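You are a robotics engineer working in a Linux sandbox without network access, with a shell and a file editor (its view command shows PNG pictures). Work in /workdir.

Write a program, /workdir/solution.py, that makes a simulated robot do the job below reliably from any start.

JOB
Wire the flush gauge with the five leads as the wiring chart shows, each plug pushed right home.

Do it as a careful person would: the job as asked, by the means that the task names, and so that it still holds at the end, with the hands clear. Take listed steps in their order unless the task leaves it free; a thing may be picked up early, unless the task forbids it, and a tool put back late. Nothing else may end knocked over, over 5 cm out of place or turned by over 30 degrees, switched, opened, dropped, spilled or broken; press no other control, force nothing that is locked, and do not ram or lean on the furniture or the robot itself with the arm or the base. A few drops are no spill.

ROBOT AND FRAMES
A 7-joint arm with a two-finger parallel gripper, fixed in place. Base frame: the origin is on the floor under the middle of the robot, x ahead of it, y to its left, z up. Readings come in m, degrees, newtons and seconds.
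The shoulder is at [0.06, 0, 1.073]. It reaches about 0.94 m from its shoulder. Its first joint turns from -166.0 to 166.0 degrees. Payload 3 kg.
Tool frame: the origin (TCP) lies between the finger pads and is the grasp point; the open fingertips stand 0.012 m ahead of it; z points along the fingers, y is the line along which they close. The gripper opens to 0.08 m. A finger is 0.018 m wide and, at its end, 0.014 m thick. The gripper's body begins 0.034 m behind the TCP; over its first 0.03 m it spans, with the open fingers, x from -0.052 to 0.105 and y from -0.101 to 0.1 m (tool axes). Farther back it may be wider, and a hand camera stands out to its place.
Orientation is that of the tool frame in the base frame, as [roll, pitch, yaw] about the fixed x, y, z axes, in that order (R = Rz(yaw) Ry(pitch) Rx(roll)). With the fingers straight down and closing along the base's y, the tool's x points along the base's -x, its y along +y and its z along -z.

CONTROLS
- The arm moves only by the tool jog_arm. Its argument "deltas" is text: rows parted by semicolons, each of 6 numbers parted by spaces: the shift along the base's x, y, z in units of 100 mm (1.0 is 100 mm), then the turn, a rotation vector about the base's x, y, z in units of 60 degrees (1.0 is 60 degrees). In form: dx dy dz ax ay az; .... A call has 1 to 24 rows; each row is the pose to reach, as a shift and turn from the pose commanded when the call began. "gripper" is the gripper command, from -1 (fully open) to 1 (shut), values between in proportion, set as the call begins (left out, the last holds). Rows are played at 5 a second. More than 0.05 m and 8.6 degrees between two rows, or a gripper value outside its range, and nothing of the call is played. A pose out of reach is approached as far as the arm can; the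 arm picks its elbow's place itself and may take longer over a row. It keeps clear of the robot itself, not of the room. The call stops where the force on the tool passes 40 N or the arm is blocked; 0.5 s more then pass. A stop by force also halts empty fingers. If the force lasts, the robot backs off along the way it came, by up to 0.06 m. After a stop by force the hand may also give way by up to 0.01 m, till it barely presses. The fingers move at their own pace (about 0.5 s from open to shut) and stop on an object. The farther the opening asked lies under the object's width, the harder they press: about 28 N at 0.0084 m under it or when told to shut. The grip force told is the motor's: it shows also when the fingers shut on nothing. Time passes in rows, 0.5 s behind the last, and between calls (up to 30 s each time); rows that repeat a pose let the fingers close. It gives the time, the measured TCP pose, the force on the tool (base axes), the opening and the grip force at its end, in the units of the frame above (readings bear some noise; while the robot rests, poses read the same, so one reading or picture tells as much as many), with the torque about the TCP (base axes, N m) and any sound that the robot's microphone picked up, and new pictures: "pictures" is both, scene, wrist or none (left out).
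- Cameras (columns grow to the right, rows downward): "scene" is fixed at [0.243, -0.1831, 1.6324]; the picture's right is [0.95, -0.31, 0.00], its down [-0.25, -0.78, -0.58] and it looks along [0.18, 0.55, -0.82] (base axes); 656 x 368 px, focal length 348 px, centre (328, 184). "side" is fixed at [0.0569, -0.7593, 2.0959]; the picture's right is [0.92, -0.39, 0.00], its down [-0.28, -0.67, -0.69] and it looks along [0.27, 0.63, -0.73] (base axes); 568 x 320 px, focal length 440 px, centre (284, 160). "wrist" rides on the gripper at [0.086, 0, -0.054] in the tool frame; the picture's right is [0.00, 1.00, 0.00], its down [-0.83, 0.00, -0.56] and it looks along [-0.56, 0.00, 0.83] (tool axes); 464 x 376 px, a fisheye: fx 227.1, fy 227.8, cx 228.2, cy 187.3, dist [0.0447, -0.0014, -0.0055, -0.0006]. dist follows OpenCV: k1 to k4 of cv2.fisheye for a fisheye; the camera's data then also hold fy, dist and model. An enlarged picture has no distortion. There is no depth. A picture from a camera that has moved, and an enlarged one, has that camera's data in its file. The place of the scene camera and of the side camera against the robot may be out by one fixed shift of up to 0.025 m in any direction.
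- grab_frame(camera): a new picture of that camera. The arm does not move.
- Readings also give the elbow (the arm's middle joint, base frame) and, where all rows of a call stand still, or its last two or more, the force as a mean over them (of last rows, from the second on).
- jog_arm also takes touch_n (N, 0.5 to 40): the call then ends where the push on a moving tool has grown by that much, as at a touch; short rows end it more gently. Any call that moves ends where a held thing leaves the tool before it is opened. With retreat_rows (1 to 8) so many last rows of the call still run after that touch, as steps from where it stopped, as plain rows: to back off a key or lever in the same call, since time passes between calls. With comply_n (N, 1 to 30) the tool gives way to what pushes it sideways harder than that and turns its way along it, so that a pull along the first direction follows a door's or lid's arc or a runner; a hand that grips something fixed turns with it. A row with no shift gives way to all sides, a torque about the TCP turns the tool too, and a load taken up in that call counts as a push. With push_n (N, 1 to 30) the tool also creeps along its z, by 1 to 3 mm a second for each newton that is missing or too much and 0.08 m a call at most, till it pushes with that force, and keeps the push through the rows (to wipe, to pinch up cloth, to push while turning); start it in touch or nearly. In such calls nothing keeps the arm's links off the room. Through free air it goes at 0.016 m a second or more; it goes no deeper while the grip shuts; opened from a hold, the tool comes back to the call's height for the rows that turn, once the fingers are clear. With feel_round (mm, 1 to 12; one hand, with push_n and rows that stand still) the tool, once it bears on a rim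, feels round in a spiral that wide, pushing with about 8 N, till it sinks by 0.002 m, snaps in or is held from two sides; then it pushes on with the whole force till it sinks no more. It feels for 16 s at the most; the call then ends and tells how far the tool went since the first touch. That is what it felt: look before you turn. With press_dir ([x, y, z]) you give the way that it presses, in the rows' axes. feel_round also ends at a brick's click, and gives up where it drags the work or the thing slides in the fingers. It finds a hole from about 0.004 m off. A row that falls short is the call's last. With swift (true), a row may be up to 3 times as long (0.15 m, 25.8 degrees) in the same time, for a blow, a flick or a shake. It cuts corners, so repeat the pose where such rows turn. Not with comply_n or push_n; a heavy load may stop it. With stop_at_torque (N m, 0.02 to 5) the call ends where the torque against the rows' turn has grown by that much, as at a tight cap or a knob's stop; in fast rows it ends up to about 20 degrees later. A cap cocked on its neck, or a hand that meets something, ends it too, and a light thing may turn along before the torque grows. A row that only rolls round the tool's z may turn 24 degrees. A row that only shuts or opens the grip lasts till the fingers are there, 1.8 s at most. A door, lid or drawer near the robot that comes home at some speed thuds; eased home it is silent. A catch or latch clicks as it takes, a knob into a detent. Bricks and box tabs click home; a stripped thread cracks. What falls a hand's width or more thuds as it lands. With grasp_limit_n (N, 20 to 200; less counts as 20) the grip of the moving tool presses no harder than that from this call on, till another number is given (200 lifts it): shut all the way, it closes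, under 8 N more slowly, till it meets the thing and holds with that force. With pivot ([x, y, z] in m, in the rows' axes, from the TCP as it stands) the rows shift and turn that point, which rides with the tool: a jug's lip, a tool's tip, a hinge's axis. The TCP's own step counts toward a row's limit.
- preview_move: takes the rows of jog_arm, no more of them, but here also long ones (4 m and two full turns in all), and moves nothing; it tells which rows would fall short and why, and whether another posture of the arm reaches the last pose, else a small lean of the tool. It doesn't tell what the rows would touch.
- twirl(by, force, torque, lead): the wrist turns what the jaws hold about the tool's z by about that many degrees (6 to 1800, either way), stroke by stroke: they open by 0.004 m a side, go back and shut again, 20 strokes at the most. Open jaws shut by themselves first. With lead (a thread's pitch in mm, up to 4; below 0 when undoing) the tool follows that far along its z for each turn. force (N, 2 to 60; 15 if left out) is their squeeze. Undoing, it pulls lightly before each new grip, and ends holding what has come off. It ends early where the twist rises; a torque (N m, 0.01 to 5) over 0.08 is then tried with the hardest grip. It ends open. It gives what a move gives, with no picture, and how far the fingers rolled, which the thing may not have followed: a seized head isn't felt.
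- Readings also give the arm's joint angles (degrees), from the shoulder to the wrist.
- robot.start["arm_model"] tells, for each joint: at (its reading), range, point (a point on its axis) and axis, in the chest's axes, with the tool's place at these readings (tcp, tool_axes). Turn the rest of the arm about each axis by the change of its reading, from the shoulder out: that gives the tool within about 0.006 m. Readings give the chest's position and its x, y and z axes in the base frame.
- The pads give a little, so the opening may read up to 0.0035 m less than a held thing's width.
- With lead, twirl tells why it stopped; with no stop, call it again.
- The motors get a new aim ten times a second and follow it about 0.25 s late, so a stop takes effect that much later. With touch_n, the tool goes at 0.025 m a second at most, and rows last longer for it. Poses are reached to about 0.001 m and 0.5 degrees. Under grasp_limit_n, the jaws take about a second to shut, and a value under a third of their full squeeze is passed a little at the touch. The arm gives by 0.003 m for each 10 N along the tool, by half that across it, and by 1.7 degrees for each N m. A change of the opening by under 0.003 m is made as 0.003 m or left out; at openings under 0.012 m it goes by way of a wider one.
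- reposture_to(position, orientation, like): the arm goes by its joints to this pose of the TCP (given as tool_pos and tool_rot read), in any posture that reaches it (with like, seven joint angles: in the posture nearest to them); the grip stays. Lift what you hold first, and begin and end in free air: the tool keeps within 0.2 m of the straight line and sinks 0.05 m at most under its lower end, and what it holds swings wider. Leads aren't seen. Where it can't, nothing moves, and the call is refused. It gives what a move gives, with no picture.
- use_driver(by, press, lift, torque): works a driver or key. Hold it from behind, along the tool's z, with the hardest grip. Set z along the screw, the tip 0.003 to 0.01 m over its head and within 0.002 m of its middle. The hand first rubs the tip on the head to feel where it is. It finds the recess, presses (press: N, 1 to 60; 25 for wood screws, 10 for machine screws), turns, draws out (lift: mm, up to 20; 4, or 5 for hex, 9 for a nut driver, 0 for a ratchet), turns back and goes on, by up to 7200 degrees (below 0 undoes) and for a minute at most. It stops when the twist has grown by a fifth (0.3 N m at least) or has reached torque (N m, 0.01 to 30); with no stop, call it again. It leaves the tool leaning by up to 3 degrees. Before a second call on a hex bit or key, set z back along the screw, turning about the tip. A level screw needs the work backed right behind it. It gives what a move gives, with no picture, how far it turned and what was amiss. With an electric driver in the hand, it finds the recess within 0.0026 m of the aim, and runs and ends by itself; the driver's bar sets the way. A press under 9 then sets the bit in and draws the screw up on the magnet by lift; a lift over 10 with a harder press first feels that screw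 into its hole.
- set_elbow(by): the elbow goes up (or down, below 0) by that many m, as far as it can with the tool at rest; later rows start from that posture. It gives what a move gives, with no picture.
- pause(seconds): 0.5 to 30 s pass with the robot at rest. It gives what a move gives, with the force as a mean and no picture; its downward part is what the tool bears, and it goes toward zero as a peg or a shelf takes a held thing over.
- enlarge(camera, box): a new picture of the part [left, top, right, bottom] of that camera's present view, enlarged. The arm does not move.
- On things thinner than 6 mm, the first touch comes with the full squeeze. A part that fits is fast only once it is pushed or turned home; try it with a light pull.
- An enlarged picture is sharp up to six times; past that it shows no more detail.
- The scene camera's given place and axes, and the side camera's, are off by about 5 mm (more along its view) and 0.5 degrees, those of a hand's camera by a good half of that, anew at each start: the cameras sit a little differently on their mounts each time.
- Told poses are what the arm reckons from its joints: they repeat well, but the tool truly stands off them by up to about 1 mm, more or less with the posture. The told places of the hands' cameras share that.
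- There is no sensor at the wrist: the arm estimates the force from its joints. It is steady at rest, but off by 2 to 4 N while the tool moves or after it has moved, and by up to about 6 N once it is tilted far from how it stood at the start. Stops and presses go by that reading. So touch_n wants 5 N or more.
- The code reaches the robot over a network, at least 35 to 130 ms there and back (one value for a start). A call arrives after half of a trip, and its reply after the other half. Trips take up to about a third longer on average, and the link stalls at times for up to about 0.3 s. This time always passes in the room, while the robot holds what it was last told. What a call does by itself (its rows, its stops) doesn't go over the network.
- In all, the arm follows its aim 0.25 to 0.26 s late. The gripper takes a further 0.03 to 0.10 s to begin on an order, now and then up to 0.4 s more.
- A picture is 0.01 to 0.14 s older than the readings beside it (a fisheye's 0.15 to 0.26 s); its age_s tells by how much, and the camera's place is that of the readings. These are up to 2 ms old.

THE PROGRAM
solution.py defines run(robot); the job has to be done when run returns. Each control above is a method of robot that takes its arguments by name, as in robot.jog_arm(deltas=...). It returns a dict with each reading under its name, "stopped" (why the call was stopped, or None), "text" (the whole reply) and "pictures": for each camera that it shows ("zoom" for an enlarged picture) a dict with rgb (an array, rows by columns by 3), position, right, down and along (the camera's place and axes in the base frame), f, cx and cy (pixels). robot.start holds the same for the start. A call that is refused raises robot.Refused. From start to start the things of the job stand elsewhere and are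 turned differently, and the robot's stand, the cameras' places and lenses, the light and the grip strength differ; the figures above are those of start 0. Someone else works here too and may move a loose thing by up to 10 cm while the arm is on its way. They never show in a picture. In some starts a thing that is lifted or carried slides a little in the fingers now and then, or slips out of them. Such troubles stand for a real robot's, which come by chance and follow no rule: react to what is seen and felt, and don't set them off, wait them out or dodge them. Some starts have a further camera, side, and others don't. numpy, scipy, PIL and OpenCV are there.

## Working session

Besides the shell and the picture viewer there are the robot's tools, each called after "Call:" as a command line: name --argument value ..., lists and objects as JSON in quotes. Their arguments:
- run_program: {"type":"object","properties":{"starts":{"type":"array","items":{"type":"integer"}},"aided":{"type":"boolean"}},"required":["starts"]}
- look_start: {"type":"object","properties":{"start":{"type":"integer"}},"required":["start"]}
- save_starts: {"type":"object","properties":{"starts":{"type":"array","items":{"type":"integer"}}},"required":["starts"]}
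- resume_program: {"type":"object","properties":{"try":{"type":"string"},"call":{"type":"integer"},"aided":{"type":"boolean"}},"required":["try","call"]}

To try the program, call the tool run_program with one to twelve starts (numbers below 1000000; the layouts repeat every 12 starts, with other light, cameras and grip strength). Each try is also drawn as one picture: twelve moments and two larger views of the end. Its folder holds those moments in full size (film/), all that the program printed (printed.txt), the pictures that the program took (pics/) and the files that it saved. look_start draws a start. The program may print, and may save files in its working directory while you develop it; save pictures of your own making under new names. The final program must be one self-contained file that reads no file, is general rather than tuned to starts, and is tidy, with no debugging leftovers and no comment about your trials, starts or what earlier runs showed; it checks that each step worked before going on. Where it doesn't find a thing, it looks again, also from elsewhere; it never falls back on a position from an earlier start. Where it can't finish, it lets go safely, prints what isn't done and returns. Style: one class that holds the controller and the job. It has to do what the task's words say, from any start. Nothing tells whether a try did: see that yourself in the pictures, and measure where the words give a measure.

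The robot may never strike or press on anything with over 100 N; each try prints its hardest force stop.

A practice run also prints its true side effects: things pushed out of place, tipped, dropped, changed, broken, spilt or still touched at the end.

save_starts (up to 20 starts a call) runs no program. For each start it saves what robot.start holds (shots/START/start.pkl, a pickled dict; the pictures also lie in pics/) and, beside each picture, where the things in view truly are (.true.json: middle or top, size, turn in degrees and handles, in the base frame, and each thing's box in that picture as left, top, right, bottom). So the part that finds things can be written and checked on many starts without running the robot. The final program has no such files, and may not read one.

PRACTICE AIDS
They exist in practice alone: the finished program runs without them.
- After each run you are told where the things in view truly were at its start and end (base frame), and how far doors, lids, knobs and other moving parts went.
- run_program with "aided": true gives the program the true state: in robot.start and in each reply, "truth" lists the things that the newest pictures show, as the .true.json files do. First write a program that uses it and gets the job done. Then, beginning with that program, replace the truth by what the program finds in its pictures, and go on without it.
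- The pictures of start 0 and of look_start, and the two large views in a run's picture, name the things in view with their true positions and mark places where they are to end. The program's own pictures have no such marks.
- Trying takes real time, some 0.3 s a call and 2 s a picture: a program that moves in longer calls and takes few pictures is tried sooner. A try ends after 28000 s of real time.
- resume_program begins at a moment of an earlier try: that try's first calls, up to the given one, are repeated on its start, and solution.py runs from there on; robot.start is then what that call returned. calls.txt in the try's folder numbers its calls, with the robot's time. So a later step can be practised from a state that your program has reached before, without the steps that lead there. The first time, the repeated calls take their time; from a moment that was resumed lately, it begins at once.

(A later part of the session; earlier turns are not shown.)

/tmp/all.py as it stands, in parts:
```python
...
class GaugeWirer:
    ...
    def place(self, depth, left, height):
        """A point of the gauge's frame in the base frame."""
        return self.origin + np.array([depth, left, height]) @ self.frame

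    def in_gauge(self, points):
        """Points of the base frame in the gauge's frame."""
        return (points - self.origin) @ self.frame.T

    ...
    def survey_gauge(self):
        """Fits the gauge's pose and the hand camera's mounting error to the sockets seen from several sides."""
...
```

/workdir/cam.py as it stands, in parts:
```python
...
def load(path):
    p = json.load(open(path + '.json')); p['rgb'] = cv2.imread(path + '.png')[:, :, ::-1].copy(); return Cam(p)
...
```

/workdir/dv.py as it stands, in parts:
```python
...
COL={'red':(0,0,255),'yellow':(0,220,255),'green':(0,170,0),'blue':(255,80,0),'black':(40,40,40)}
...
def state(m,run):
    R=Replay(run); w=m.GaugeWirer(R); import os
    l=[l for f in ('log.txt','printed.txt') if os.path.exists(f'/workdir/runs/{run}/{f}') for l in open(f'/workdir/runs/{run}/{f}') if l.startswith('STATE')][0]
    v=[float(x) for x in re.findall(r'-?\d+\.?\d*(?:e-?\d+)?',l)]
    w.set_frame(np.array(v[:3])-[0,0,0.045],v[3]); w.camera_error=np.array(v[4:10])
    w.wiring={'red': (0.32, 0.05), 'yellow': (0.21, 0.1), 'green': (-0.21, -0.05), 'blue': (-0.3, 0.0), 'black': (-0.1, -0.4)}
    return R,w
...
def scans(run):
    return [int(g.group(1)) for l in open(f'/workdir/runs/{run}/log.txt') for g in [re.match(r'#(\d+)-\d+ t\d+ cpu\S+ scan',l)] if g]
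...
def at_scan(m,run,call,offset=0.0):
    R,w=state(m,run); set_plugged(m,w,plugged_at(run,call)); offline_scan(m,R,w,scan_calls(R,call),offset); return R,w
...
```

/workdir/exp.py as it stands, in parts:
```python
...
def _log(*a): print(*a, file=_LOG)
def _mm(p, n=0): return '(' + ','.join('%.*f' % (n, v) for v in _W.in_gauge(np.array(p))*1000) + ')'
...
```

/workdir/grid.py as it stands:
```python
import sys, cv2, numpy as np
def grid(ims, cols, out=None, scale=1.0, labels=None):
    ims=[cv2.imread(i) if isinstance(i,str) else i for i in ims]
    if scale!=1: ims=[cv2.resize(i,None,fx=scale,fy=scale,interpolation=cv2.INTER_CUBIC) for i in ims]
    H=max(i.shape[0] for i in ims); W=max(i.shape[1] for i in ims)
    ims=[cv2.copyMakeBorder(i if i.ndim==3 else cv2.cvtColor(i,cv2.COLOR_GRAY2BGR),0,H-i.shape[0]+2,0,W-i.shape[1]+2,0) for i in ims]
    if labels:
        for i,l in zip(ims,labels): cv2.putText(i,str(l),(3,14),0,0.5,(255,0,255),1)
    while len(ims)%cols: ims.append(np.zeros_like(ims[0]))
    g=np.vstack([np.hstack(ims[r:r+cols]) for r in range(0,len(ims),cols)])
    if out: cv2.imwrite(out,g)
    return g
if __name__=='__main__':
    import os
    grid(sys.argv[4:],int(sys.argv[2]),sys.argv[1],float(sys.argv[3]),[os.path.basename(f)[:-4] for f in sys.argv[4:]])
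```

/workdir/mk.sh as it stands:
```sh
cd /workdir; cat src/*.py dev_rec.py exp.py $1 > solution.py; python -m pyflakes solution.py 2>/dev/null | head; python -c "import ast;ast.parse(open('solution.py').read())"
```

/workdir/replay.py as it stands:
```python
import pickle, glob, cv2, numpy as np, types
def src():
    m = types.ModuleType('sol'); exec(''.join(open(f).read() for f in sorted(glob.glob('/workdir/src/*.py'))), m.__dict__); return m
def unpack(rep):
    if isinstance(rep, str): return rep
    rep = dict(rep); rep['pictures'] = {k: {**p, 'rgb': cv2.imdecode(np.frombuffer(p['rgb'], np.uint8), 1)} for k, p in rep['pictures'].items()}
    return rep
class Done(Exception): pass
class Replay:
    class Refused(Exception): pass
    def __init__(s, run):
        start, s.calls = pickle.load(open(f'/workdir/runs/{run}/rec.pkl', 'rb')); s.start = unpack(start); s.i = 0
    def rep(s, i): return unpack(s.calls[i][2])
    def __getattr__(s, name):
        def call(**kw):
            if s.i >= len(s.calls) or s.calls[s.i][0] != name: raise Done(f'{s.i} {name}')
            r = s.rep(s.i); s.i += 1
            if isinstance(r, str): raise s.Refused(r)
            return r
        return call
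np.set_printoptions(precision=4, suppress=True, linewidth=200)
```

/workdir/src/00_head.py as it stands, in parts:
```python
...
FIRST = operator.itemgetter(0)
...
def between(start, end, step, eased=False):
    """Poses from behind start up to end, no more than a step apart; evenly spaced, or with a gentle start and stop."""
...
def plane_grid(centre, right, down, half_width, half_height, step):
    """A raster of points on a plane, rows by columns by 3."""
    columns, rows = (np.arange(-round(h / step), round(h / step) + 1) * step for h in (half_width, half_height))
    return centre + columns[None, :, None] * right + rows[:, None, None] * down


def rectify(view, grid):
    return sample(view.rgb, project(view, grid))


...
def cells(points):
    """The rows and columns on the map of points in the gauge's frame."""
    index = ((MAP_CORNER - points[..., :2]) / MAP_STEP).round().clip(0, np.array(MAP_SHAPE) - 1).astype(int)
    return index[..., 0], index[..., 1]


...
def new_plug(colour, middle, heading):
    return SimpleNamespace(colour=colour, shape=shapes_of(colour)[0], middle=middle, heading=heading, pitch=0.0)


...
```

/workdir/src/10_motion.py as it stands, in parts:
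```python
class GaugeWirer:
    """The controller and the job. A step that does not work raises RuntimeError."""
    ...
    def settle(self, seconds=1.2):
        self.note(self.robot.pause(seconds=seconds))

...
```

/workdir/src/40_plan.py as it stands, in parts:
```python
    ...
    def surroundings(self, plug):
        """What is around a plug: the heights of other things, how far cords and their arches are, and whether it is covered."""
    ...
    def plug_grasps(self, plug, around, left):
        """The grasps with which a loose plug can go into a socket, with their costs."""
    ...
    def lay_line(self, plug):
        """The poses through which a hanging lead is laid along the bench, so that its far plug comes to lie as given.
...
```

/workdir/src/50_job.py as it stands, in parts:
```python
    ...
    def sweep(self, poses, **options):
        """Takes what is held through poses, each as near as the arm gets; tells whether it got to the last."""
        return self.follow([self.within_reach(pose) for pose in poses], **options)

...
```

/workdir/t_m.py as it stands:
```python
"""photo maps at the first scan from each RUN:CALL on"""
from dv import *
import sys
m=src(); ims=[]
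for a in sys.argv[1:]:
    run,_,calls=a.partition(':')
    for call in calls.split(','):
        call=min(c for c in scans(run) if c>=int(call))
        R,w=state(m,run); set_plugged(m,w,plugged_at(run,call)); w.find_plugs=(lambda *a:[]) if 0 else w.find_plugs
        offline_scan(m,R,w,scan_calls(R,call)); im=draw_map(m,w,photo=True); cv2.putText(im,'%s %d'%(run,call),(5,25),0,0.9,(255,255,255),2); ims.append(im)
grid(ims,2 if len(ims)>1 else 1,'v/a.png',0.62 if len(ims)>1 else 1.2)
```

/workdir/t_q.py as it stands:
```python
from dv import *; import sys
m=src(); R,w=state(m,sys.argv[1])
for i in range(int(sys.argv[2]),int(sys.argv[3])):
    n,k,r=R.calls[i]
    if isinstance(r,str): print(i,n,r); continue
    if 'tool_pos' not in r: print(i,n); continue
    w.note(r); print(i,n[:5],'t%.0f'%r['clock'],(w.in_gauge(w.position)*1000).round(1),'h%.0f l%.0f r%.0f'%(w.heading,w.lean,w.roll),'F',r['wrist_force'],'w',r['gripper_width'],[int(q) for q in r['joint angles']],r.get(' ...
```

View /workdir/v/a.png

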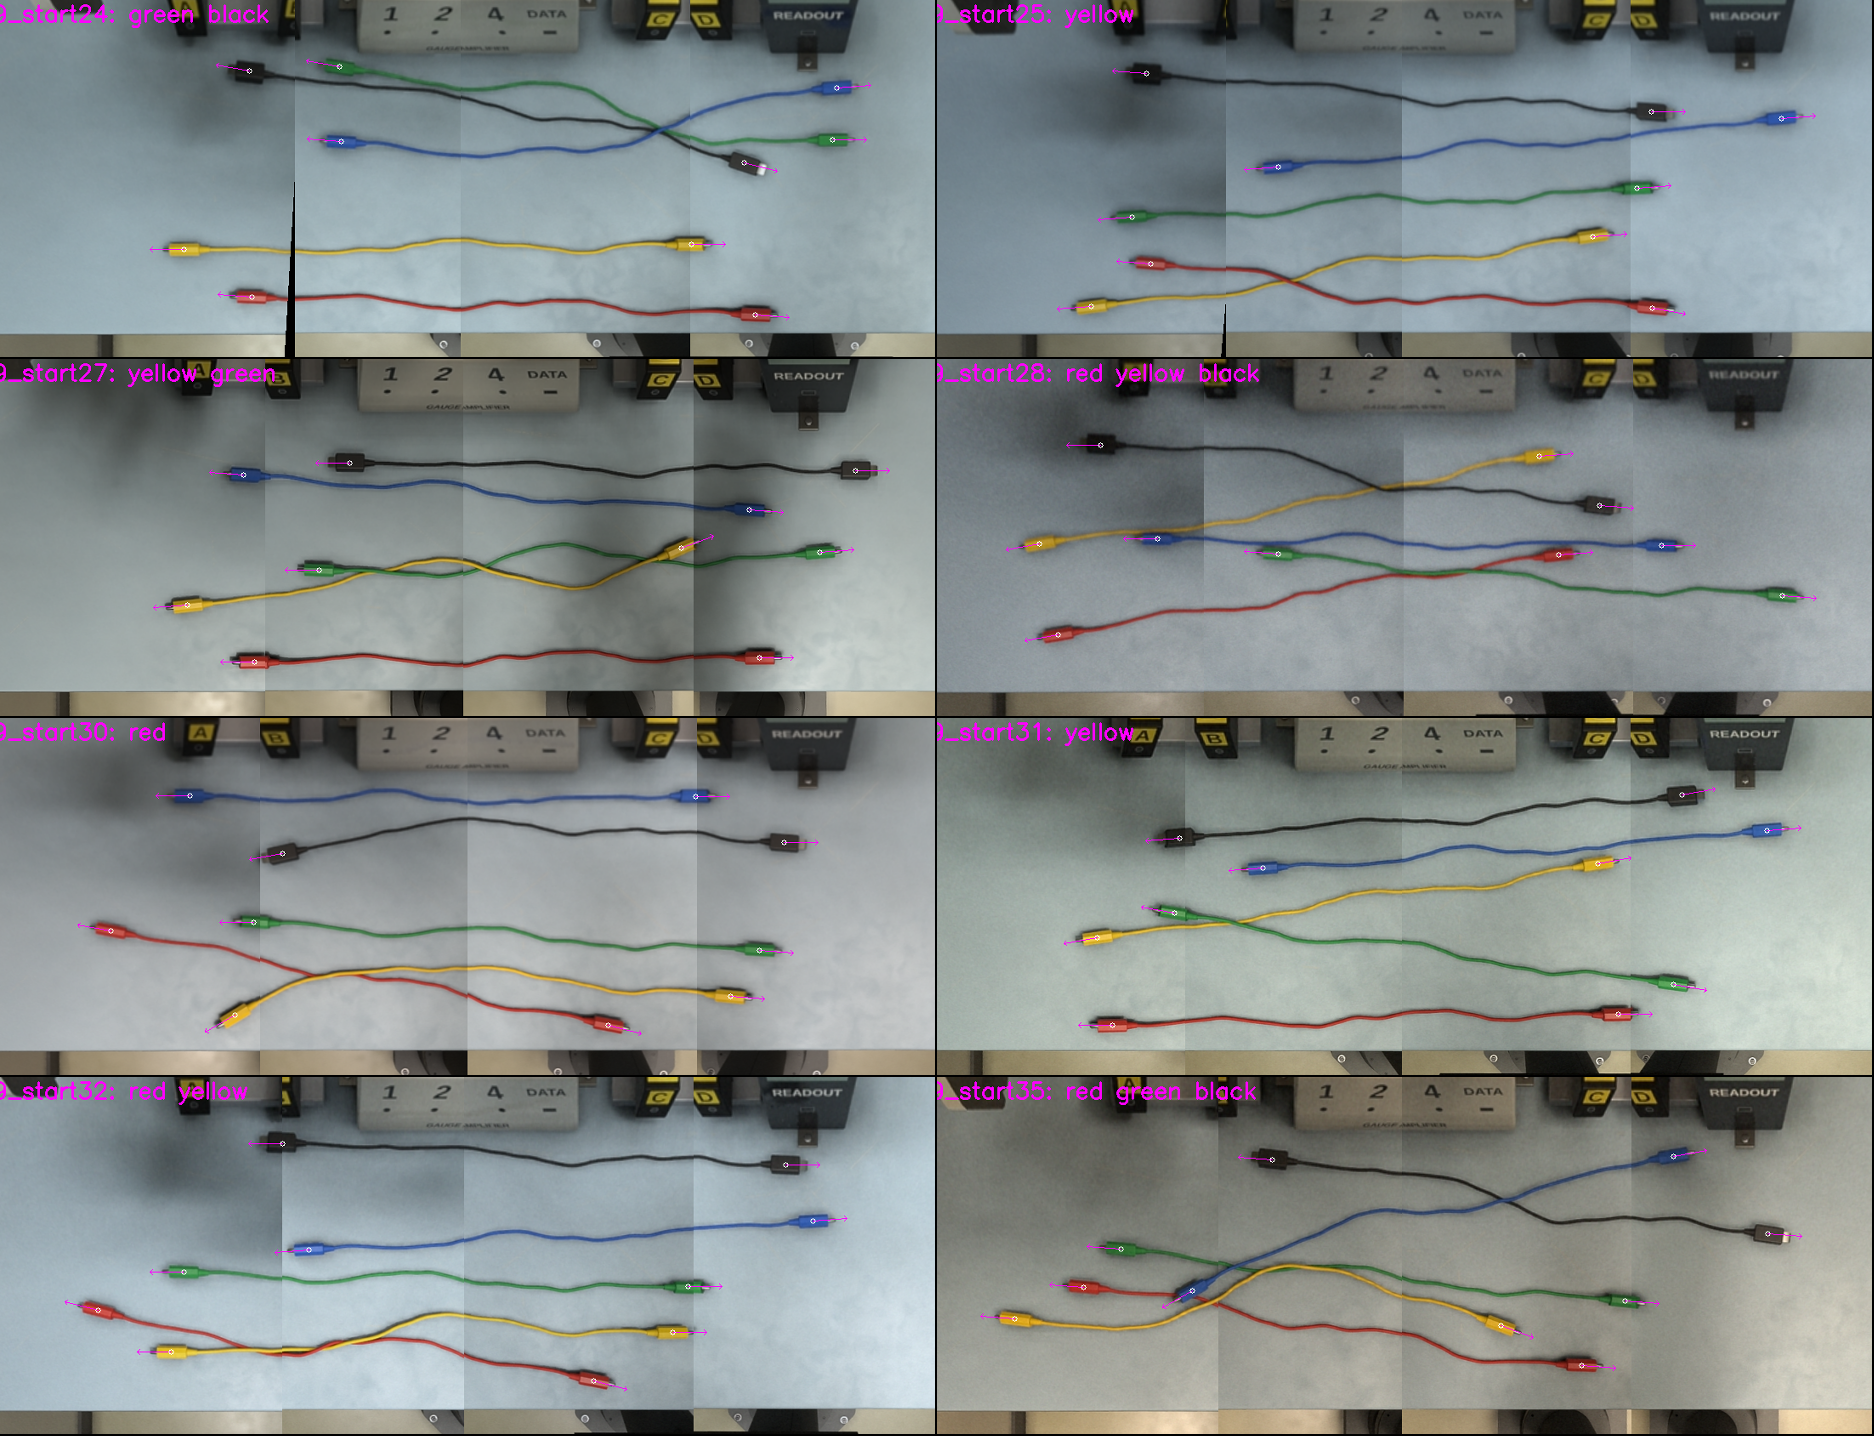

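```bash
cd /workdir; cat > t_ov2.py <<'E'
from dv import *; import sys
m=src(); ims=[]
for run,call,(d,l) in (('029_start32',29,(-0.26,0.17)),('029_start32',371,(-0.27,0.17)),('029_start32',371,(-0.27,0.03)),('029_start27',29,(-0.19,0.1)),('029_start28',29,(-0.09,0.02))):
    call=min(c for c in scans(run) if c>=call); R,w=at_scan(m,run,call)
    v=min(w.views,key=lambda v:abs(w.in_gauge(v.origin)[1]-l))
    g=m.plane_grid(w.place(d,l,0.003),-w.frame[1],-w.frame[0],0.11,0.03,0.00025)
    a=np.nan_to_num(m.rectify(v,g))[...,::-1].clip(0,255).astype(np.uint8)
    b=np.full_like(a,225); c=m.cells(w.in_gauge(g))
    for col,mask in w.cords.items(): b[mask[c]]=COL[col]
    b[w.cords['red'][c]&w.cords['yellow'][c]]=(255,0,255)
    ims+=[a,b]
grid(ims,2,'v/a.png',1.0)
E
python t_ov2.py
```

```text
(no output)
```

View /workdir/v/a.png

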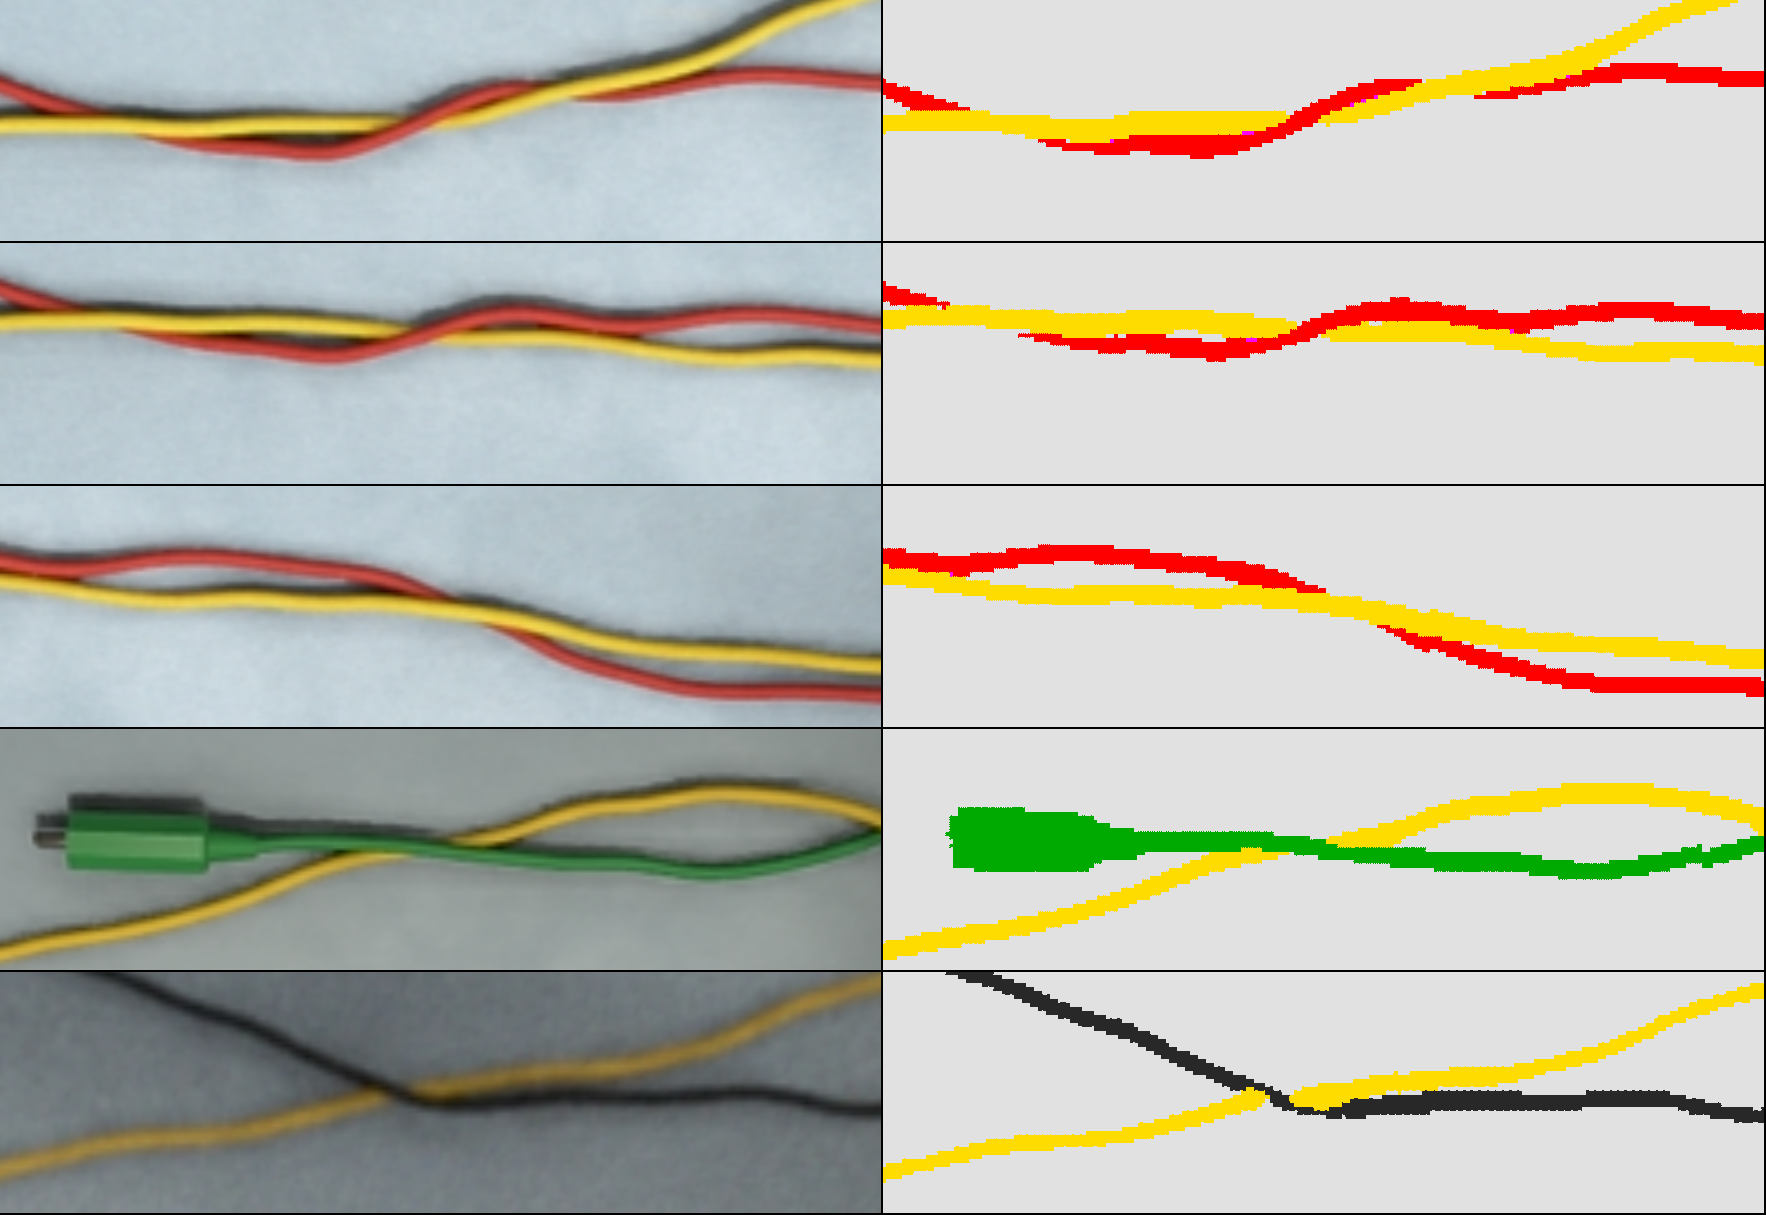

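Call:
save_starts --starts '[44,56,68,80,92,104,116,128]'

```text
shots/44: start.pkl, pics/000_scene.true.json, pics/000_wrist.true.json, pics/000_side.true.json
shots/56: start.pkl, pics/000_scene.true.json, pics/000_wrist.true.json, pics/000_side.true.json
shots/68: start.pkl, pics/000_scene.true.json, pics/000_wrist.true.json, pics/000_side.true.json
shots/80: start.pkl, pics/000_scene.true.json, pics/000_wrist.true.json, pics/000_side.true.json
shots/92: start.pkl, pics/000_scene.true.json, pics/000_wrist.true.json, pics/000_side.true.json
shots/104: start.pkl, pics/000_scene.true.json, pics/000_wrist.true.json, pics/000_side.true.json
shots/116: start.pkl, pics/000_scene.true.json, pics/000_wrist.true.json, pics/000_side.true.json
shots/128: start.pkl, pics/000_scene.true.json, pics/000_wrist.true.json, pics/000_side.true.json
```

```bash
cd /workdir; python - <<'E'
import pickle
T={}
for k,s in enumerate((44,56,68,80,92,104,116,128)):
    d=pickle.load(open(f'shots/{s}/start.pkl','rb')); T[round(sum(d['pictures']['scene']['position'])+d['pictures']['scene']['f']/1000,4)]=k%4
print(T)
open('x_hoist.py','w').write('''
_T=%r
def _x_choice(self):
    global _W; _W = self
    p=self.robot.start['pictures']['scene']; key=sum(p['position'])+p['f']/1000; v=_T[min(_T,key=lambda k:abs(k-key))]
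    colour=('red','yellow')[v%%2]; plug=sorted((p for p in self.loose if p.colour==colour),key=lambda p:-p.middle[1])[v//2]
    around=self.surroundings(plug)
    return self.connect,plug,min((o for left in self.wiring[colour] for o in self.plug_grasps(plug,around,left)),key=FIRST)[1]
GaugeWirer.choice=_x_choice
def _x_tell(self):
    T=self.robot.grab_frame(camera='scene')['truth']
    _log('X',_mm(self.position),' '.join(t['name'][:3]+t['name'].split()[1][0]+_mm(t['centre']) for t in T if t['name'][:3] in ('red','yel')))
_sweep=GaugeWirer.sweep
def _x_sweep(self,poses,**o):
    if 'touch_n' not in o: r=_sweep(self,poses,**o); _x_tell(self); return r
    for i in range(0,len(poses),3):
        r=_sweep(self,poses[i:i+3],**o); _x_tell(self)
        if not r: break
    return r
GaugeWirer.sweep=_x_sweep
_CAP=100
'''%T)
E
sh mk.sh x_hoist.py
```

```text
{np.float64(2.7782): 0, np.float64(1.533): 1, np.float64(2.8682): 2, np.float64(2.048): 3, np.float64(2.0845): 0, np.float64(3.1688): 1, np.float64(3.0044): 2, np.float64(2.8977): 3}
```

Call:
run_program --starts '[44,56,68,80]' --aided true

```text
start 44: the program ran to its end; ended at 161 s after 88 calls; force stops 0; side effects: none; picture: runs/031_start44/film.png
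truly, at the start (base frame, m): red lead middle [0.297, 0.484, 0.743]; red plug middle [0.34, 0.773, 0.747], turned -15.0 degrees; red plug middle [0.259, 0.193, 0.747], turned 169.0 degrees; yellow lead middle [0.312, 0.394, 0.744]; yellow plug middle [0.292, 0.687, 0.747], turned 0.0 degrees; yellow plug middle [0.315, 0.102, 0.747], turned -180.0 degrees; green lead middle [0.376, 0.378, 0.743]; green plug middle [0.386, 0.673, 0.747], turned -2.0 degrees; green plug middle [0.367, 0.082, 0.747], turned 178.0 degrees; blue lead middle [0.428, 0.23, 0.743]; blue plug middle [0.412, 0.525, 0.747], turned 3.0 degrees; blue plug middle [0.444, -0.065, 0.747], turned -177.0 degrees; black lead middle [0.526, 0.263, 0.743]; black plug middle [0.539, 0.558, 0.746], turned -3.0 degrees; black plug middle [0.511, -0.032, 0.746], turned 177.0 degrees
truly, at the end (base frame, m): red lead middle [0.289, 0.347, 0.703]; red plug middle [0.537, 0.39, 0.785], turned -90.0 degrees; red plug middle [0.186, 0.324, 0.484], turned 97.0 degrees; yellow lead middle [0.363, 0.583, 0.75]; yellow plug middle [0.259, 0.828, 0.748], turned 50.0 degrees; yellow plug middle [0.293, 0.32, 0.748], turned 152.0 degrees; green lead middle [0.376, 0.378, 0.743]; green plug middle [0.386, 0.673, 0.747], turned -2.0 degrees; green plug middle [0.367, 0.082, 0.747], turned 178.0 degrees; blue lead middle [0.428, 0.23, 0.743]; blue plug middle [0.412, 0.525, 0.748], turned 3.0 degrees; blue plug middle [0.444, -0.066, 0.748], turned -177.0 degrees; black lead middle [0.526, 0.263, 0.743]; black plug middle [0.539, 0.558, 0.746], turned -3.0 degrees; black plug middle [0.511, -0.032, 0.746], turned 177.0 degrees; wiring chart middle [0.86, 0.315, 0.946], turned -90.0 degrees
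Stopped: CAP
Not done: the red lead has 1 of its 2 plugs in.
Not done: the yellow lead has 0 of its 2 plugs in.
Not done: the green lead has 0 of its 2 plugs in.
Not done: the blue lead has 0 of its 2 plugs in.
Not done: the black lead has 0 of its 2 plugs in.

start 56: the program ran to its end; ended at 162 s after 87 calls; force stops 0; side effects: none; picture: runs/031_start56/film.png
truly, at the start (base frame, m): red lead middle [0.297, 0.484, 0.743]; red plug middle [0.34, 0.773, 0.747], turned -15.0 degrees; red plug middle [0.259, 0.193, 0.747], turned 169.0 degrees; yellow lead middle [0.312, 0.394, 0.744]; yellow plug middle [0.292, 0.687, 0.747], turned 0.0 degrees; yellow plug middle [0.315, 0.102, 0.747], turned -180.0 degrees; green lead middle [0.376, 0.378, 0.743]; green plug middle [0.386, 0.673, 0.747], turned -2.0 degrees; green plug middle [0.367, 0.082, 0.747], turned 178.0 degrees; blue lead middle [0.428, 0.23, 0.743]; blue plug middle [0.412, 0.525, 0.747], turned 3.0 degrees; blue plug middle [0.444, -0.065, 0.747], turned -177.0 degrees; black lead middle [0.526, 0.263, 0.743]; black plug middle [0.539, 0.558, 0.746], turned -3.0 degrees; black plug middle [0.511, -0.032, 0.746], turned 177.0 degrees
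truly, at the end (base frame, m): red lead middle [0.285, 0.494, 0.745]; red plug middle [0.326, 0.762, 0.748], turned 177.0 degrees; red plug middle [0.373, 0.412, 0.748], turned 157.0 degrees; yellow lead middle [0.396, 0.435, 0.749]; yellow plug middle [0.537, 0.55, 0.785], turned -91.0 degrees; yellow plug middle [0.378, 0.169, 0.748], turned 177.0 degrees; green lead middle [0.374, 0.376, 0.743]; green plug middle [0.385, 0.67, 0.748], turned -8.0 degrees; green plug middle [0.366, 0.082, 0.748], turned -179.0 degrees; blue lead middle [0.428, 0.23, 0.743]; blue plug middle [0.413, 0.525, 0.748], turned 3.0 degrees; blue plug middle [0.444, -0.066, 0.748], turned -177.0 degrees; black lead middle [0.526, 0.263, 0.743]; black plug middle [0.539, 0.558, 0.746], turned -3.0 degrees; black plug middle [0.511, -0.032, 0.746], turned 177.0 degrees; wiring chart middle [0.86, 0.315, 0.946], turned -90.0 degrees
Stopped: CAP
Not done: the red lead has 0 of its 2 plugs in.
Not done: the yellow lead has 1 of its 2 plugs in.
Not done: the green lead has 0 of its 2 plugs in.
Not done: the blue lead has 0 of its 2 plugs in.
Not done: the black lead has 0 of its 2 plugs in.

start 68: the program ran to its end; ended at 162 s after 88 calls; force stops 0; side effects: none; picture: runs/031_start68/film.png
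truly, at the start (base frame, m): red lead middle [0.297, 0.484, 0.743]; red plug middle [0.34, 0.773, 0.747], turned -15.0 degrees; red plug middle [0.259, 0.193, 0.747], turned 169.0 degrees; yellow lead middle [0.312, 0.394, 0.744]; yellow plug middle [0.292, 0.687, 0.747], turned 0.0 degrees; yellow plug middle [0.315, 0.102, 0.747], turned -180.0 degrees; green lead middle [0.376, 0.378, 0.743]; green plug middle [0.386, 0.673, 0.747], turned -2.0 degrees; green plug middle [0.367, 0.082, 0.747], turned 178.0 degrees; blue lead middle [0.428, 0.23, 0.743]; blue plug middle [0.412, 0.525, 0.747], turned 3.0 degrees; blue plug middle [0.444, -0.065, 0.747], turned -177.0 degrees; black lead middle [0.526, 0.263, 0.743]; black plug middle [0.539, 0.558, 0.746], turned -3.0 degrees; black plug middle [0.511, -0.032, 0.746], turned 177.0 degrees
truly, at the end (base frame, m): red lead middle [0.391, 0.217, 0.75]; red plug middle [0.39, -0.061, 0.748], turned 180.0 degrees; red plug middle [0.537, 0.39, 0.785], turned -90.0 degrees; yellow lead middle [0.442, 0.197, 0.745]; yellow plug middle [0.478, 0.076, 0.748], turned 140.0 degrees; yellow plug middle [0.331, 0.039, 0.748], turned 176.0 degrees; green lead middle [0.376, 0.377, 0.743]; green plug middle [0.387, 0.673, 0.748], turned -2.0 degrees; green plug middle [0.367, 0.082, 0.748], turned 178.0 degrees; blue lead middle [0.428, 0.23, 0.743]; blue plug middle [0.413, 0.525, 0.748], turned 3.0 degrees; blue plug middle [0.444, -0.065, 0.748], turned -177.0 degrees; black lead middle [0.526, 0.263, 0.743]; black plug middle [0.539, 0.558, 0.746], turned -3.0 degrees; black plug middle [0.511, -0.032, 0.746], turned 177.0 degrees; wiring chart middle [0.86, 0.315, 0.946], turned -90.0 degrees
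Stopped: CAP
Not done: the red lead has 1 of its 2 plugs in.
Not done: the yellow lead has 0 of its 2 plugs in.
Not done: the green lead has 0 of its 2 plugs in.
Not done: the blue lead has 0 of its 2 plugs in.
Not done: the black lead has 0 of its 2 plugs in.

start 80: the program ran to its end; ended at 112 s after 73 calls; force stops 0; side effects: none; picture: runs/031_start80/film.png
truly, at the start (base frame, m): red lead middle [0.297, 0.484, 0.743]; red plug middle [0.34, 0.773, 0.747], turned -15.0 degrees; red plug middle [0.259, 0.193, 0.747], turned 169.0 degrees; yellow lead middle [0.312, 0.394, 0.744]; yellow plug middle [0.292, 0.687, 0.747], turned 0.0 degrees; yellow plug middle [0.315, 0.102, 0.747], turned -180.0 degrees; green lead middle [0.376, 0.378, 0.743]; green plug middle [0.386, 0.673, 0.747], turned -2.0 degrees; green plug middle [0.367, 0.082, 0.747], turned 178.0 degrees; blue lead middle [0.428, 0.23, 0.743]; blue plug middle [0.412, 0.525, 0.747], turned 3.0 degrees; blue plug middle [0.444, -0.065, 0.747], turned -177.0 degrees; black lead middle [0.526, 0.263, 0.743]; black plug middle [0.539, 0.558, 0.746], turned -3.0 degrees; black plug middle [0.511, -0.032, 0.746], turned 177.0 degrees
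truly, at the end (base frame, m): red lead middle [0.297, 0.484, 0.743]; red plug middle [0.34, 0.773, 0.747], turned -15.0 degrees; red plug middle [0.259, 0.193, 0.747], turned 169.0 degrees; yellow lead middle [0.312, 0.394, 0.744]; yellow plug middle [0.292, 0.687, 0.747], turned 0.0 degrees; yellow plug middle [0.315, 0.102, 0.747], turned -180.0 degrees; green lead middle [0.376, 0.378, 0.743]; green plug middle [0.386, 0.673, 0.747], turned -2.0 degrees; green plug middle [0.367, 0.082, 0.747], turned 178.0 degrees; blue lead middle [0.428, 0.23, 0.743]; blue plug middle [0.412, 0.525, 0.747], turned 3.0 degrees; blue plug middle [0.444, -0.065, 0.747], turned -177.0 degrees; black lead middle [0.526, 0.263, 0.743]; black plug middle [0.539, 0.558, 0.746], turned -3.0 degrees; black plug middle [0.511, -0.032, 0.746], turned 177.0 degrees
Trying again: the arm cannot make the grasp
Trying again: the arm cannot make the grasp
Stopped: CAP
Not done: the red lead has 0 of its 2 plugs in.
Not done: the yellow lead has 0 of its 2 plugs in.
Not done: the green lead has 0 of its 2 plugs in.
Not done: the blue lead has 0 of its 2 plugs in.
Not done: the black lead has 0 of its 2 plugs in.
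```

```bash
cd /workdir; for s in 44 56 68 80; do echo == $s; grep -h "^X\|CHOICE\| ! \|TROUBLE" runs/030_start$s/log.txt | cut -c1-200; done
```

```text
== 44
== 56
== 68
== 80grep: runs/030_start44/log.txt: No such file or directory
grep: runs/030_start56/log.txt: No such file or directory
grep: runs/030_start68/log.txt: No such file or directory
grep: runs/030_start80/log.txt: No such file or directory
```

```bash
cd /workdir; for s in 44 56 68 80; do echo == $s; grep -h "^X\|CHOICE\| ! \|TROUBLE\|draw_out\|FAILED" runs/031_start$s/log.txt | cut -c1-160; done; python t_m.py 031_start44:60 2>&1 | tail -1; python - <<'E'
import cv2,glob
from grid import grid
ims=[]
for s in (44,56,68):
    f=sorted(glob.glob(f'runs/031_start{s}/pics/*scene.png'))
    print(len(f))
    ims+=[cv2.imread(x) for x in f[-10:-1:2]][:4]
grid(ims,4,'v/a.png',0.7)
E
```

```text
== 44
#41 t56 CHOICE connect red <G(-215,432,16) h75 l21 o23 ->0.05 r0>
X (-199,431,115) redl(-245,160,26) redp(-198,433,107) redp(-291,-127,8) yell(-242,69,11) yelp(-264,357,12) yelp(-249,-227,8)
X (-175,431,196) redl(-225,191,55) redp(-174,433,187) redp(-284,-83,8) yell(-235,106,21) yelp(-269,378,15) yelp(-249,-186,8)
X (-160,431,283) redl(-207,215,104) redp(-159,433,274) redp(-271,-38,8) yell(-228,141,32) yelp(-248,412,11) yelp(-256,-144,8)
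X (-160,412,382) redl(-199,233,165) redp(-159,414,373) redp(-249,15,8) yell(-230,174,58) yelp(-257,415,15) yelp(-259,-96,8)
X (-161,365,480) redl(-190,232,238) redp(-160,367,471) redp(-224,65,16) yell(-218,211,51) yelp(-265,456,8) yelp(-263,-49,8)
X (-160,300,579) redl(-177,204,320) redp(-159,302,571) redp(-191,117,41) yell(-197,239,51) yelp(-281,460,8) yelp(-251,20,8)
X (-162,238,645) redl(-190,181,381) redp(-161,240,636) redp(-207,184,85) yell(-190,243,10) yelp(-294,488,8) yelp(-260,-20,8)
X (-160,-296,645) redl(-147,-337,386) redp(-159,-296,636) redp(-129,-306,92) yell(-190,243,10) yelp(-294,488,8) yelp(-260,-20,8)
X (-160,74,270) redl(-279,-37,55) redp(-159,75,261) redp(-354,-68,-217) yell(-190,243,10) yelp(-294,488,8) yelp(-260,-20,8)
#56-79 t140 cpu0.5 draw_out landing (-160,-390,7)
   ! #81 (-28.7,50.1,53.6) h0 l21 F[-2.1, 3.0, -4.2] w0.0135 stopped in row 16: the force on the tool changed by as much as was asked; the commanded pose now li
   ! #82 (-18.8,50.3,53.8) h-0 l20 F[-3.1, 1.1, -1.4] w0.0135 stopped in row 5: it sank and bears again, or is held from two sides; the commanded pose is now th
#1-86 work TROUBLE CAP | at (-22.0,50.2,103.2) w0.0224
== 56
#41 t57 CHOICE connect yellow <G(-262,342,17) h90 l0 o23 ->0.21 r6>
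X (-237,336,109) redl(-251,151,14) redp(-288,-138,8) yell(-241,64,26) yelp(-237,346,99) yelp(-239,-229,8)
X (-199,336,180) redl(-229,174,8) redp(-289,-108,8) yell(-218,97,45) yelp(-199,347,172) yelp(-240,-185,8)
X (-160,336,250) redl(-228,175,14) redp(-294,-98,8) yell(-202,111,84) yelp(-160,348,242) yelp(-241,-157,8)
X (-160,337,349) redl(-225,178,16) redp(-288,-91,8) yell(-190,146,141) yelp(-160,348,341) yelp(-237,-92,8)
X (-160,336,447) redl(-229,189,27) redp(-285,-74,8) yell(-191,173,215) yelp(-160,347,440) yelp(-239,-23,14)
X (-161,283,547) redl(-213,233,46) redp(-252,0,11) yell(-180,179,286) yelp(-161,294,539) yelp(-204,61,23)
X (-161,184,645) redl(-196,262,93) redp(-174,115,23) yell(-156,155,371) yelp(-161,196,637) yelp(-130,151,79)
X (-160,-86,646) redl(-270,153,5) redp(-181,71,8) yell(-144,-147,375) yelp(-160,-74,638) yelp(-123,-167,80)
X (-160,283,269) redl(-270,153,5) redp(-181,71,8) yell(-165,92,79) yelp(-160,295,262) yelp(-180,-170,8)
#56-78 t141 cpu0.5 draw_out landing (-160,-180,7)
   ! #81 (-27.7,209.7,54.5) h-0 l-1 F[-15.2, -7.3, 2.2] w0.0134  snap 
#1-85 work TROUBLE CAP | at (-24.4,209.7,104.6) w0.0226
== 68
#41 t56 CHOICE connect red <G(-295,-141,16) h255 l14 o23 ->0.05 r0>
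X (-261,-141,108) redl(-250,135,28) redp(-217,423,8) redp(-262,-147,100) yell(-241,43,6) yelp(-262,335,8) yelp(-240,-249,8)
X (-210,-141,180) redl(-218,115,56) redp(-224,397,8) redp(-212,-147,172) yell(-219,22,15) yelp(-254,304,8) yelp(-240,-261,8)
X (-160,-141,249) redl(-179,81,84) redp(-226,346,8) redp(-162,-147,242) yell(-183,-16,27) yelp(-230,251,8) yelp(-250,-280,8)
X (-160,-141,349) redl(-172,48,145) redp(-214,283,8) redp(-162,-147,341) yell(-172,-42,57) yelp(-209,195,14) yelp(-248,-281,8)
X (-160,-141,447) redl(-163,-10,206) redp(-190,171,9) redp(-162,-146,439) yell(-153,-91,94) yelp(-194,79,23) yelp(-242,-288,8)
X (-160,-142,547) redl(-161,-100,285) redp(-189,-56,16) redp(-161,-148,539) yell(-162,-122,102) yelp(-178,-129,77) yelp(-229,-298,8)
X (-160,-141,645) redl(-155,-104,379) redp(-164,-109,84) redp(-162,-147,637) yell(-171,-129,148) yelp(-162,-126,168) yelp(-224,-300,8)
X (-160,-296,646) redl(-138,-339,383) redp(-107,-324,88) redp(-160,-290,638) yell(-112,-143,5) yelp(-76,-263,8) yelp(-222,-301,8)
X (-160,74,270) redl(-162,-137,90) redp(-161,80,262) yell(-112,-143,5) yelp(-76,-263,8) yelp(-222,-301,8)
#56-79 t141 cpu0.5 draw_out landing (-160,-390,7)
   ! #81 (-30.9,50.1,53.0) h-0 l14 F[-2.9, 1.0, 0.6] w0.0137 stopped in row 17: the force on the tool changed by as much as was asked; the commanded pose now li
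   ! #82 (-23.6,50.1,52.7) h-0 l14 F[-15.4, -1.8, 3.6] w0.0137  snap 
#1-86 work TROUBLE CAP | at (-20.3,49.8,102.5) w0.0227
== 80
#41 t59 CHOICE connect yellow <G(-241,-238,17) h-90 l28 o23 ->0.21 r0>
   ! REFUSED reposture_to it found no way there; nothing moved
#41-48 aim TROUBLE the arm cannot make the grasp | at (-196.6,-241.1,220.5) w0.08
#62 t93 CHOICE connect yellow <G(-240,-236,17) h-90 l28 o23 ->0.21 r0>
   ! REFUSED reposture_to it found no way there; nothing moved
#62-69 aim TROUBLE the arm cannot make the grasp | at (-195.5,-239.1,219.7) w0.08
#1-71 work TROUBLE CAP | at (-194.8,-238.7,269.9) w0.08
ValueError: min() iterable argument is empty
10
10
10
```

View /workdir/runs/031_start44/film.png

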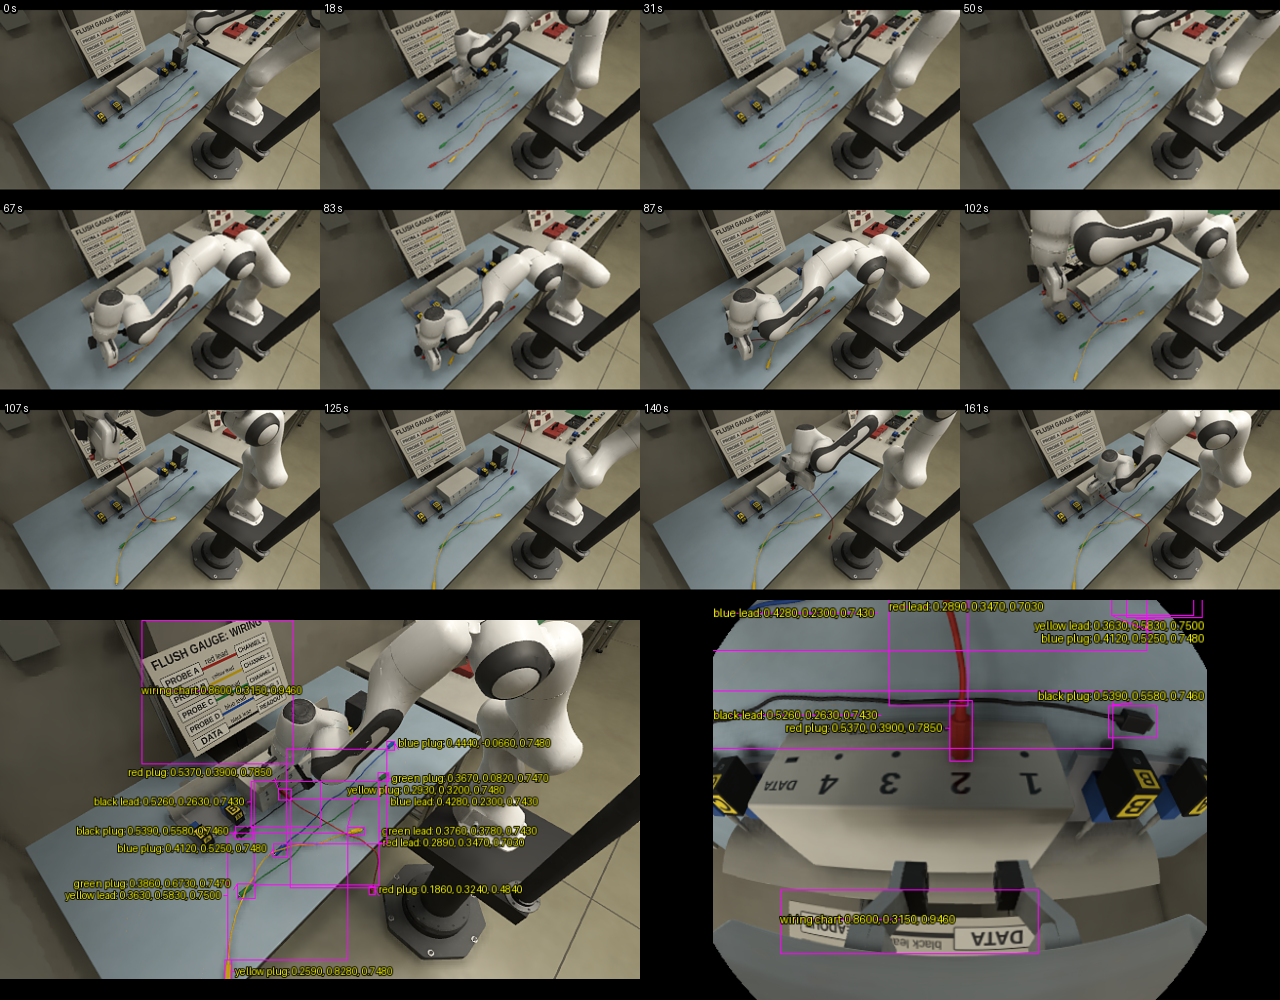

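```bash
cd /workdir; python t_q.py 031_start44 68 81; cat mkres.py; python - <<'E'
from dv import *
m=src()
for run in ('031_start44','031_start68','031_start56'):
  R,w=state(m,run)
  for i,(n,k,r) in enumerate(R.calls):
    if n=='grab_frame' and i>68: print(i,[(t['name'],(w.in_gauge(np.array(t['centre']))*1000).round(),t['yaw'],t['tilt']) for t in r['truth'] if t['name'] in ('red plug','yellow plug')][:4])
E
```

```text
68 grab_frame
69 jog_a t112 [-162.5  238.5  644.8] h76 l21 r0 F [-0.6, 2.9, 0.5] w 0.0135 [54, 17, 5, 54, 4, 88, -16]   
70 grab_frame
71 jog_a t117 [-161.3   -3.6  644.6] h82 l17 r-0 F [-0.3, 1.6, -2.8] w 0.0135 [48, -18, -5, 95, 9, 88, -38]   
72 jog_a t122 [-159.8 -288.4  645.3] h90 l14 r-0 F [-0.4, 1.2, 0.6] w 0.0135 [42, -36, -23, 103, -1, 105, -68]   
73 jog_a t125 [-160.1 -295.9  644.7] h90 l14 r0 F [-0.9, 2.7, -0.4] w 0.0135 [42, -37, -24, 103, -1, 105, -68]   
74 grab_frame
75 jog_a t131 [-160.4 -284.6  578.9] h90 l14 r-0 F [-1.3, 1.3, -1.7] w 0.0135 [40, -41, -23, 117, -2, 96, -68]   
76 jog_a t136 [-159.7 -122.4  470.4] h90 l14 r-0 F [-0.6, 3.3, -0.8] w 0.0135 [45, -35, -13, 133, 4, 73, -57]   
77 jog_a t140 [-160.    73.9  270.1] h90 l14 r-0 F [-0.8, 0.7, 1.0] w 0.0135 [53, -2, -4, 134, 14, 38, -51]   
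78 grab_frame
79 jog_a t145 [-47.8  49.3  69. ] h0 l21 r0 F [-2.2, 2.9, -0.4] w 0.0135 [72, 33, -28, 127, 0, 8, 50]   
80 jog_a t146 [-48.   50.2  55.3] h0 l21 r-0 F [-0.8, 2.7, 0.0] w 0.0135 [72, 36, -28, 126, 0, 7, 50]   
"""python mkres.py RUN CALL SECONDS [extra.py]: builds solution.py for resume_program"""
from dv import *; import sys,os
run,call,secs=sys.argv[1],int(sys.argv[2]),float(sys.argv[3]); R=Replay(run)
v=[float(x) for x in [l for l in open(f'runs/{run}/log.txt') if l.startswith('STATE')][0].split()[1:]]
i=call-1
while 'clock' not in R.calls[i][2]: i-=1
res=dict(state=v,plugged=plugged_at(run,call),start={'arm_model':{'point':[list(map(float,p)) for p in R.start['arm_model']['point']]},'chest position':list(map(float,R.start['chest position']))})
os.system('sh mk.sh '+' '.join(sys.argv[4:]))
open('solution.py','a').write('\n_RESUME = %r\n_CAP = %f\n'%(res,R.calls[i][2]['clock']+secs)); print(res['plugged'])
print([l for l in open(f'runs/{run}/calls.txt')][call-2:call+1])
70 [('red plug', array([-161.,  240.,  636.]), -14.0, 92), ('red plug', array([-207.,  184.,   85.]), 170.0, 5), ('yellow plug', array([-294.,  488.,    8.]), 50.0, 90), ('yellow plug', array([-260.,  -20.,    8.]), 152.0, 90)]
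74 [('red plug', array([-159., -296.,  636.]), 0.0, 85), ('red plug', array([-129., -306.,   92.]), -172.0, 9), ('yellow plug', array([-294.,  488.,    8.]), 50.0, 90), ('yellow plug', array([-260.,  -20.,    8.]), 152.0, 90)]
78 [('red plug', array([-159.,   75.,  261.]), 0.0, 85), ('red plug', array([-354.,  -68., -217.]), 150.0, 2), ('yellow plug', array([-294.,  488.,    8.]), 50.0, 90), ('yellow plug', array([-260.,  -20.,    8.]), 152.0, 90)]
70 [('red plug', array([-164., -109.,   84.]), -34.0, 5), ('red plug', array([-162., -147.,  637.]), 169.0, 90), ('yellow plug', array([-162., -126.,  168.]), 132.0, 11), ('yellow plug', array([-224., -300.,    8.]), 157.0, 90)]
74 [('red plug', array([-107., -324.,   88.]), 178.0, 9), ('red plug', array([-160., -290.,  638.]), 0.0, 90), ('yellow plug', array([ -76., -263.,    8.]), 140.0, 90), ('yellow plug', array([-222., -301.,    8.]), 176.0, 90)]
78 [('red plug', array([-161.,   80.,  262.]), 0.0, 90), ('yellow plug', array([ -76., -263.,    8.]), 140.0, 90), ('yellow plug', array([-222., -301.,    8.]), 176.0, 90)]
70 [('red plug', array([-174.,  115.,   23.]), 108.0, 38), ('yellow plug', array([-161.,  196.,  637.]), -6.0, 104), ('yellow plug', array([-130.,  151.,   79.]), 134.0, 13)]
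73 [('red plug', array([-181.,   71.,    8.]), 157.0, 90), ('yellow plug', array([-160.,  -74.,  638.]), -6.0, 104), ('yellow plug', array([-123., -167.,   80.]), 158.0, 5)]
77 [('red plug', array([-181.,   71.,    8.]), 157.0, 90), ('yellow plug', array([-160.,  295.,  262.]), -6.0, 104), ('yellow plug', array([-180., -170.,    8.]), 177.0, 90)]
```

```bash
cd /workdir; cat > x_lay.py <<'E'
def _x_tell(self, tag=''):
    r=self.robot.grab_frame(camera='scene'); T=r['truth']
    _log('X',tag,_mm(self.position),' '.join(t['name'].split()[1][0]+_mm(t['centre'])+('y%.0f t%.0f'%(t['yaw'],t['tilt']) if 'plug' in t['name'] else '') for t in T if t['name'][:3]=='red' and np.linalg.norm(t['centre']-self.position)>0.03))
def _x_work(self):
    global _W; _W = self
    self.survey_gauge()
    for i in range(6): _x_tell(self,'wait'); self.settle(0.5) if i%2 else None
    line=self.lay_line(new_plug('red',self.place(-0.16,-0.39,0.007),-90.0))
    way = [pose for leg in zip(line, line[1:], (0.005, 0.002, 0.008, 0.018)) for pose in between(*leg)]
    for i in range(0,len(way),5):
        self.sweep(way[i:i+5]); _x_tell(self)
GaugeWirer.work=_x_work
GaugeWirer.let_go=lambda *a,**k: None
E
python mkres.py 031_start44 74 100 x_lay.py
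```

```text
{}
['73 122.4 s jog_arm\n', '74 125.2 s jog_arm\n', '75 125.2 s grab_frame\n']
```

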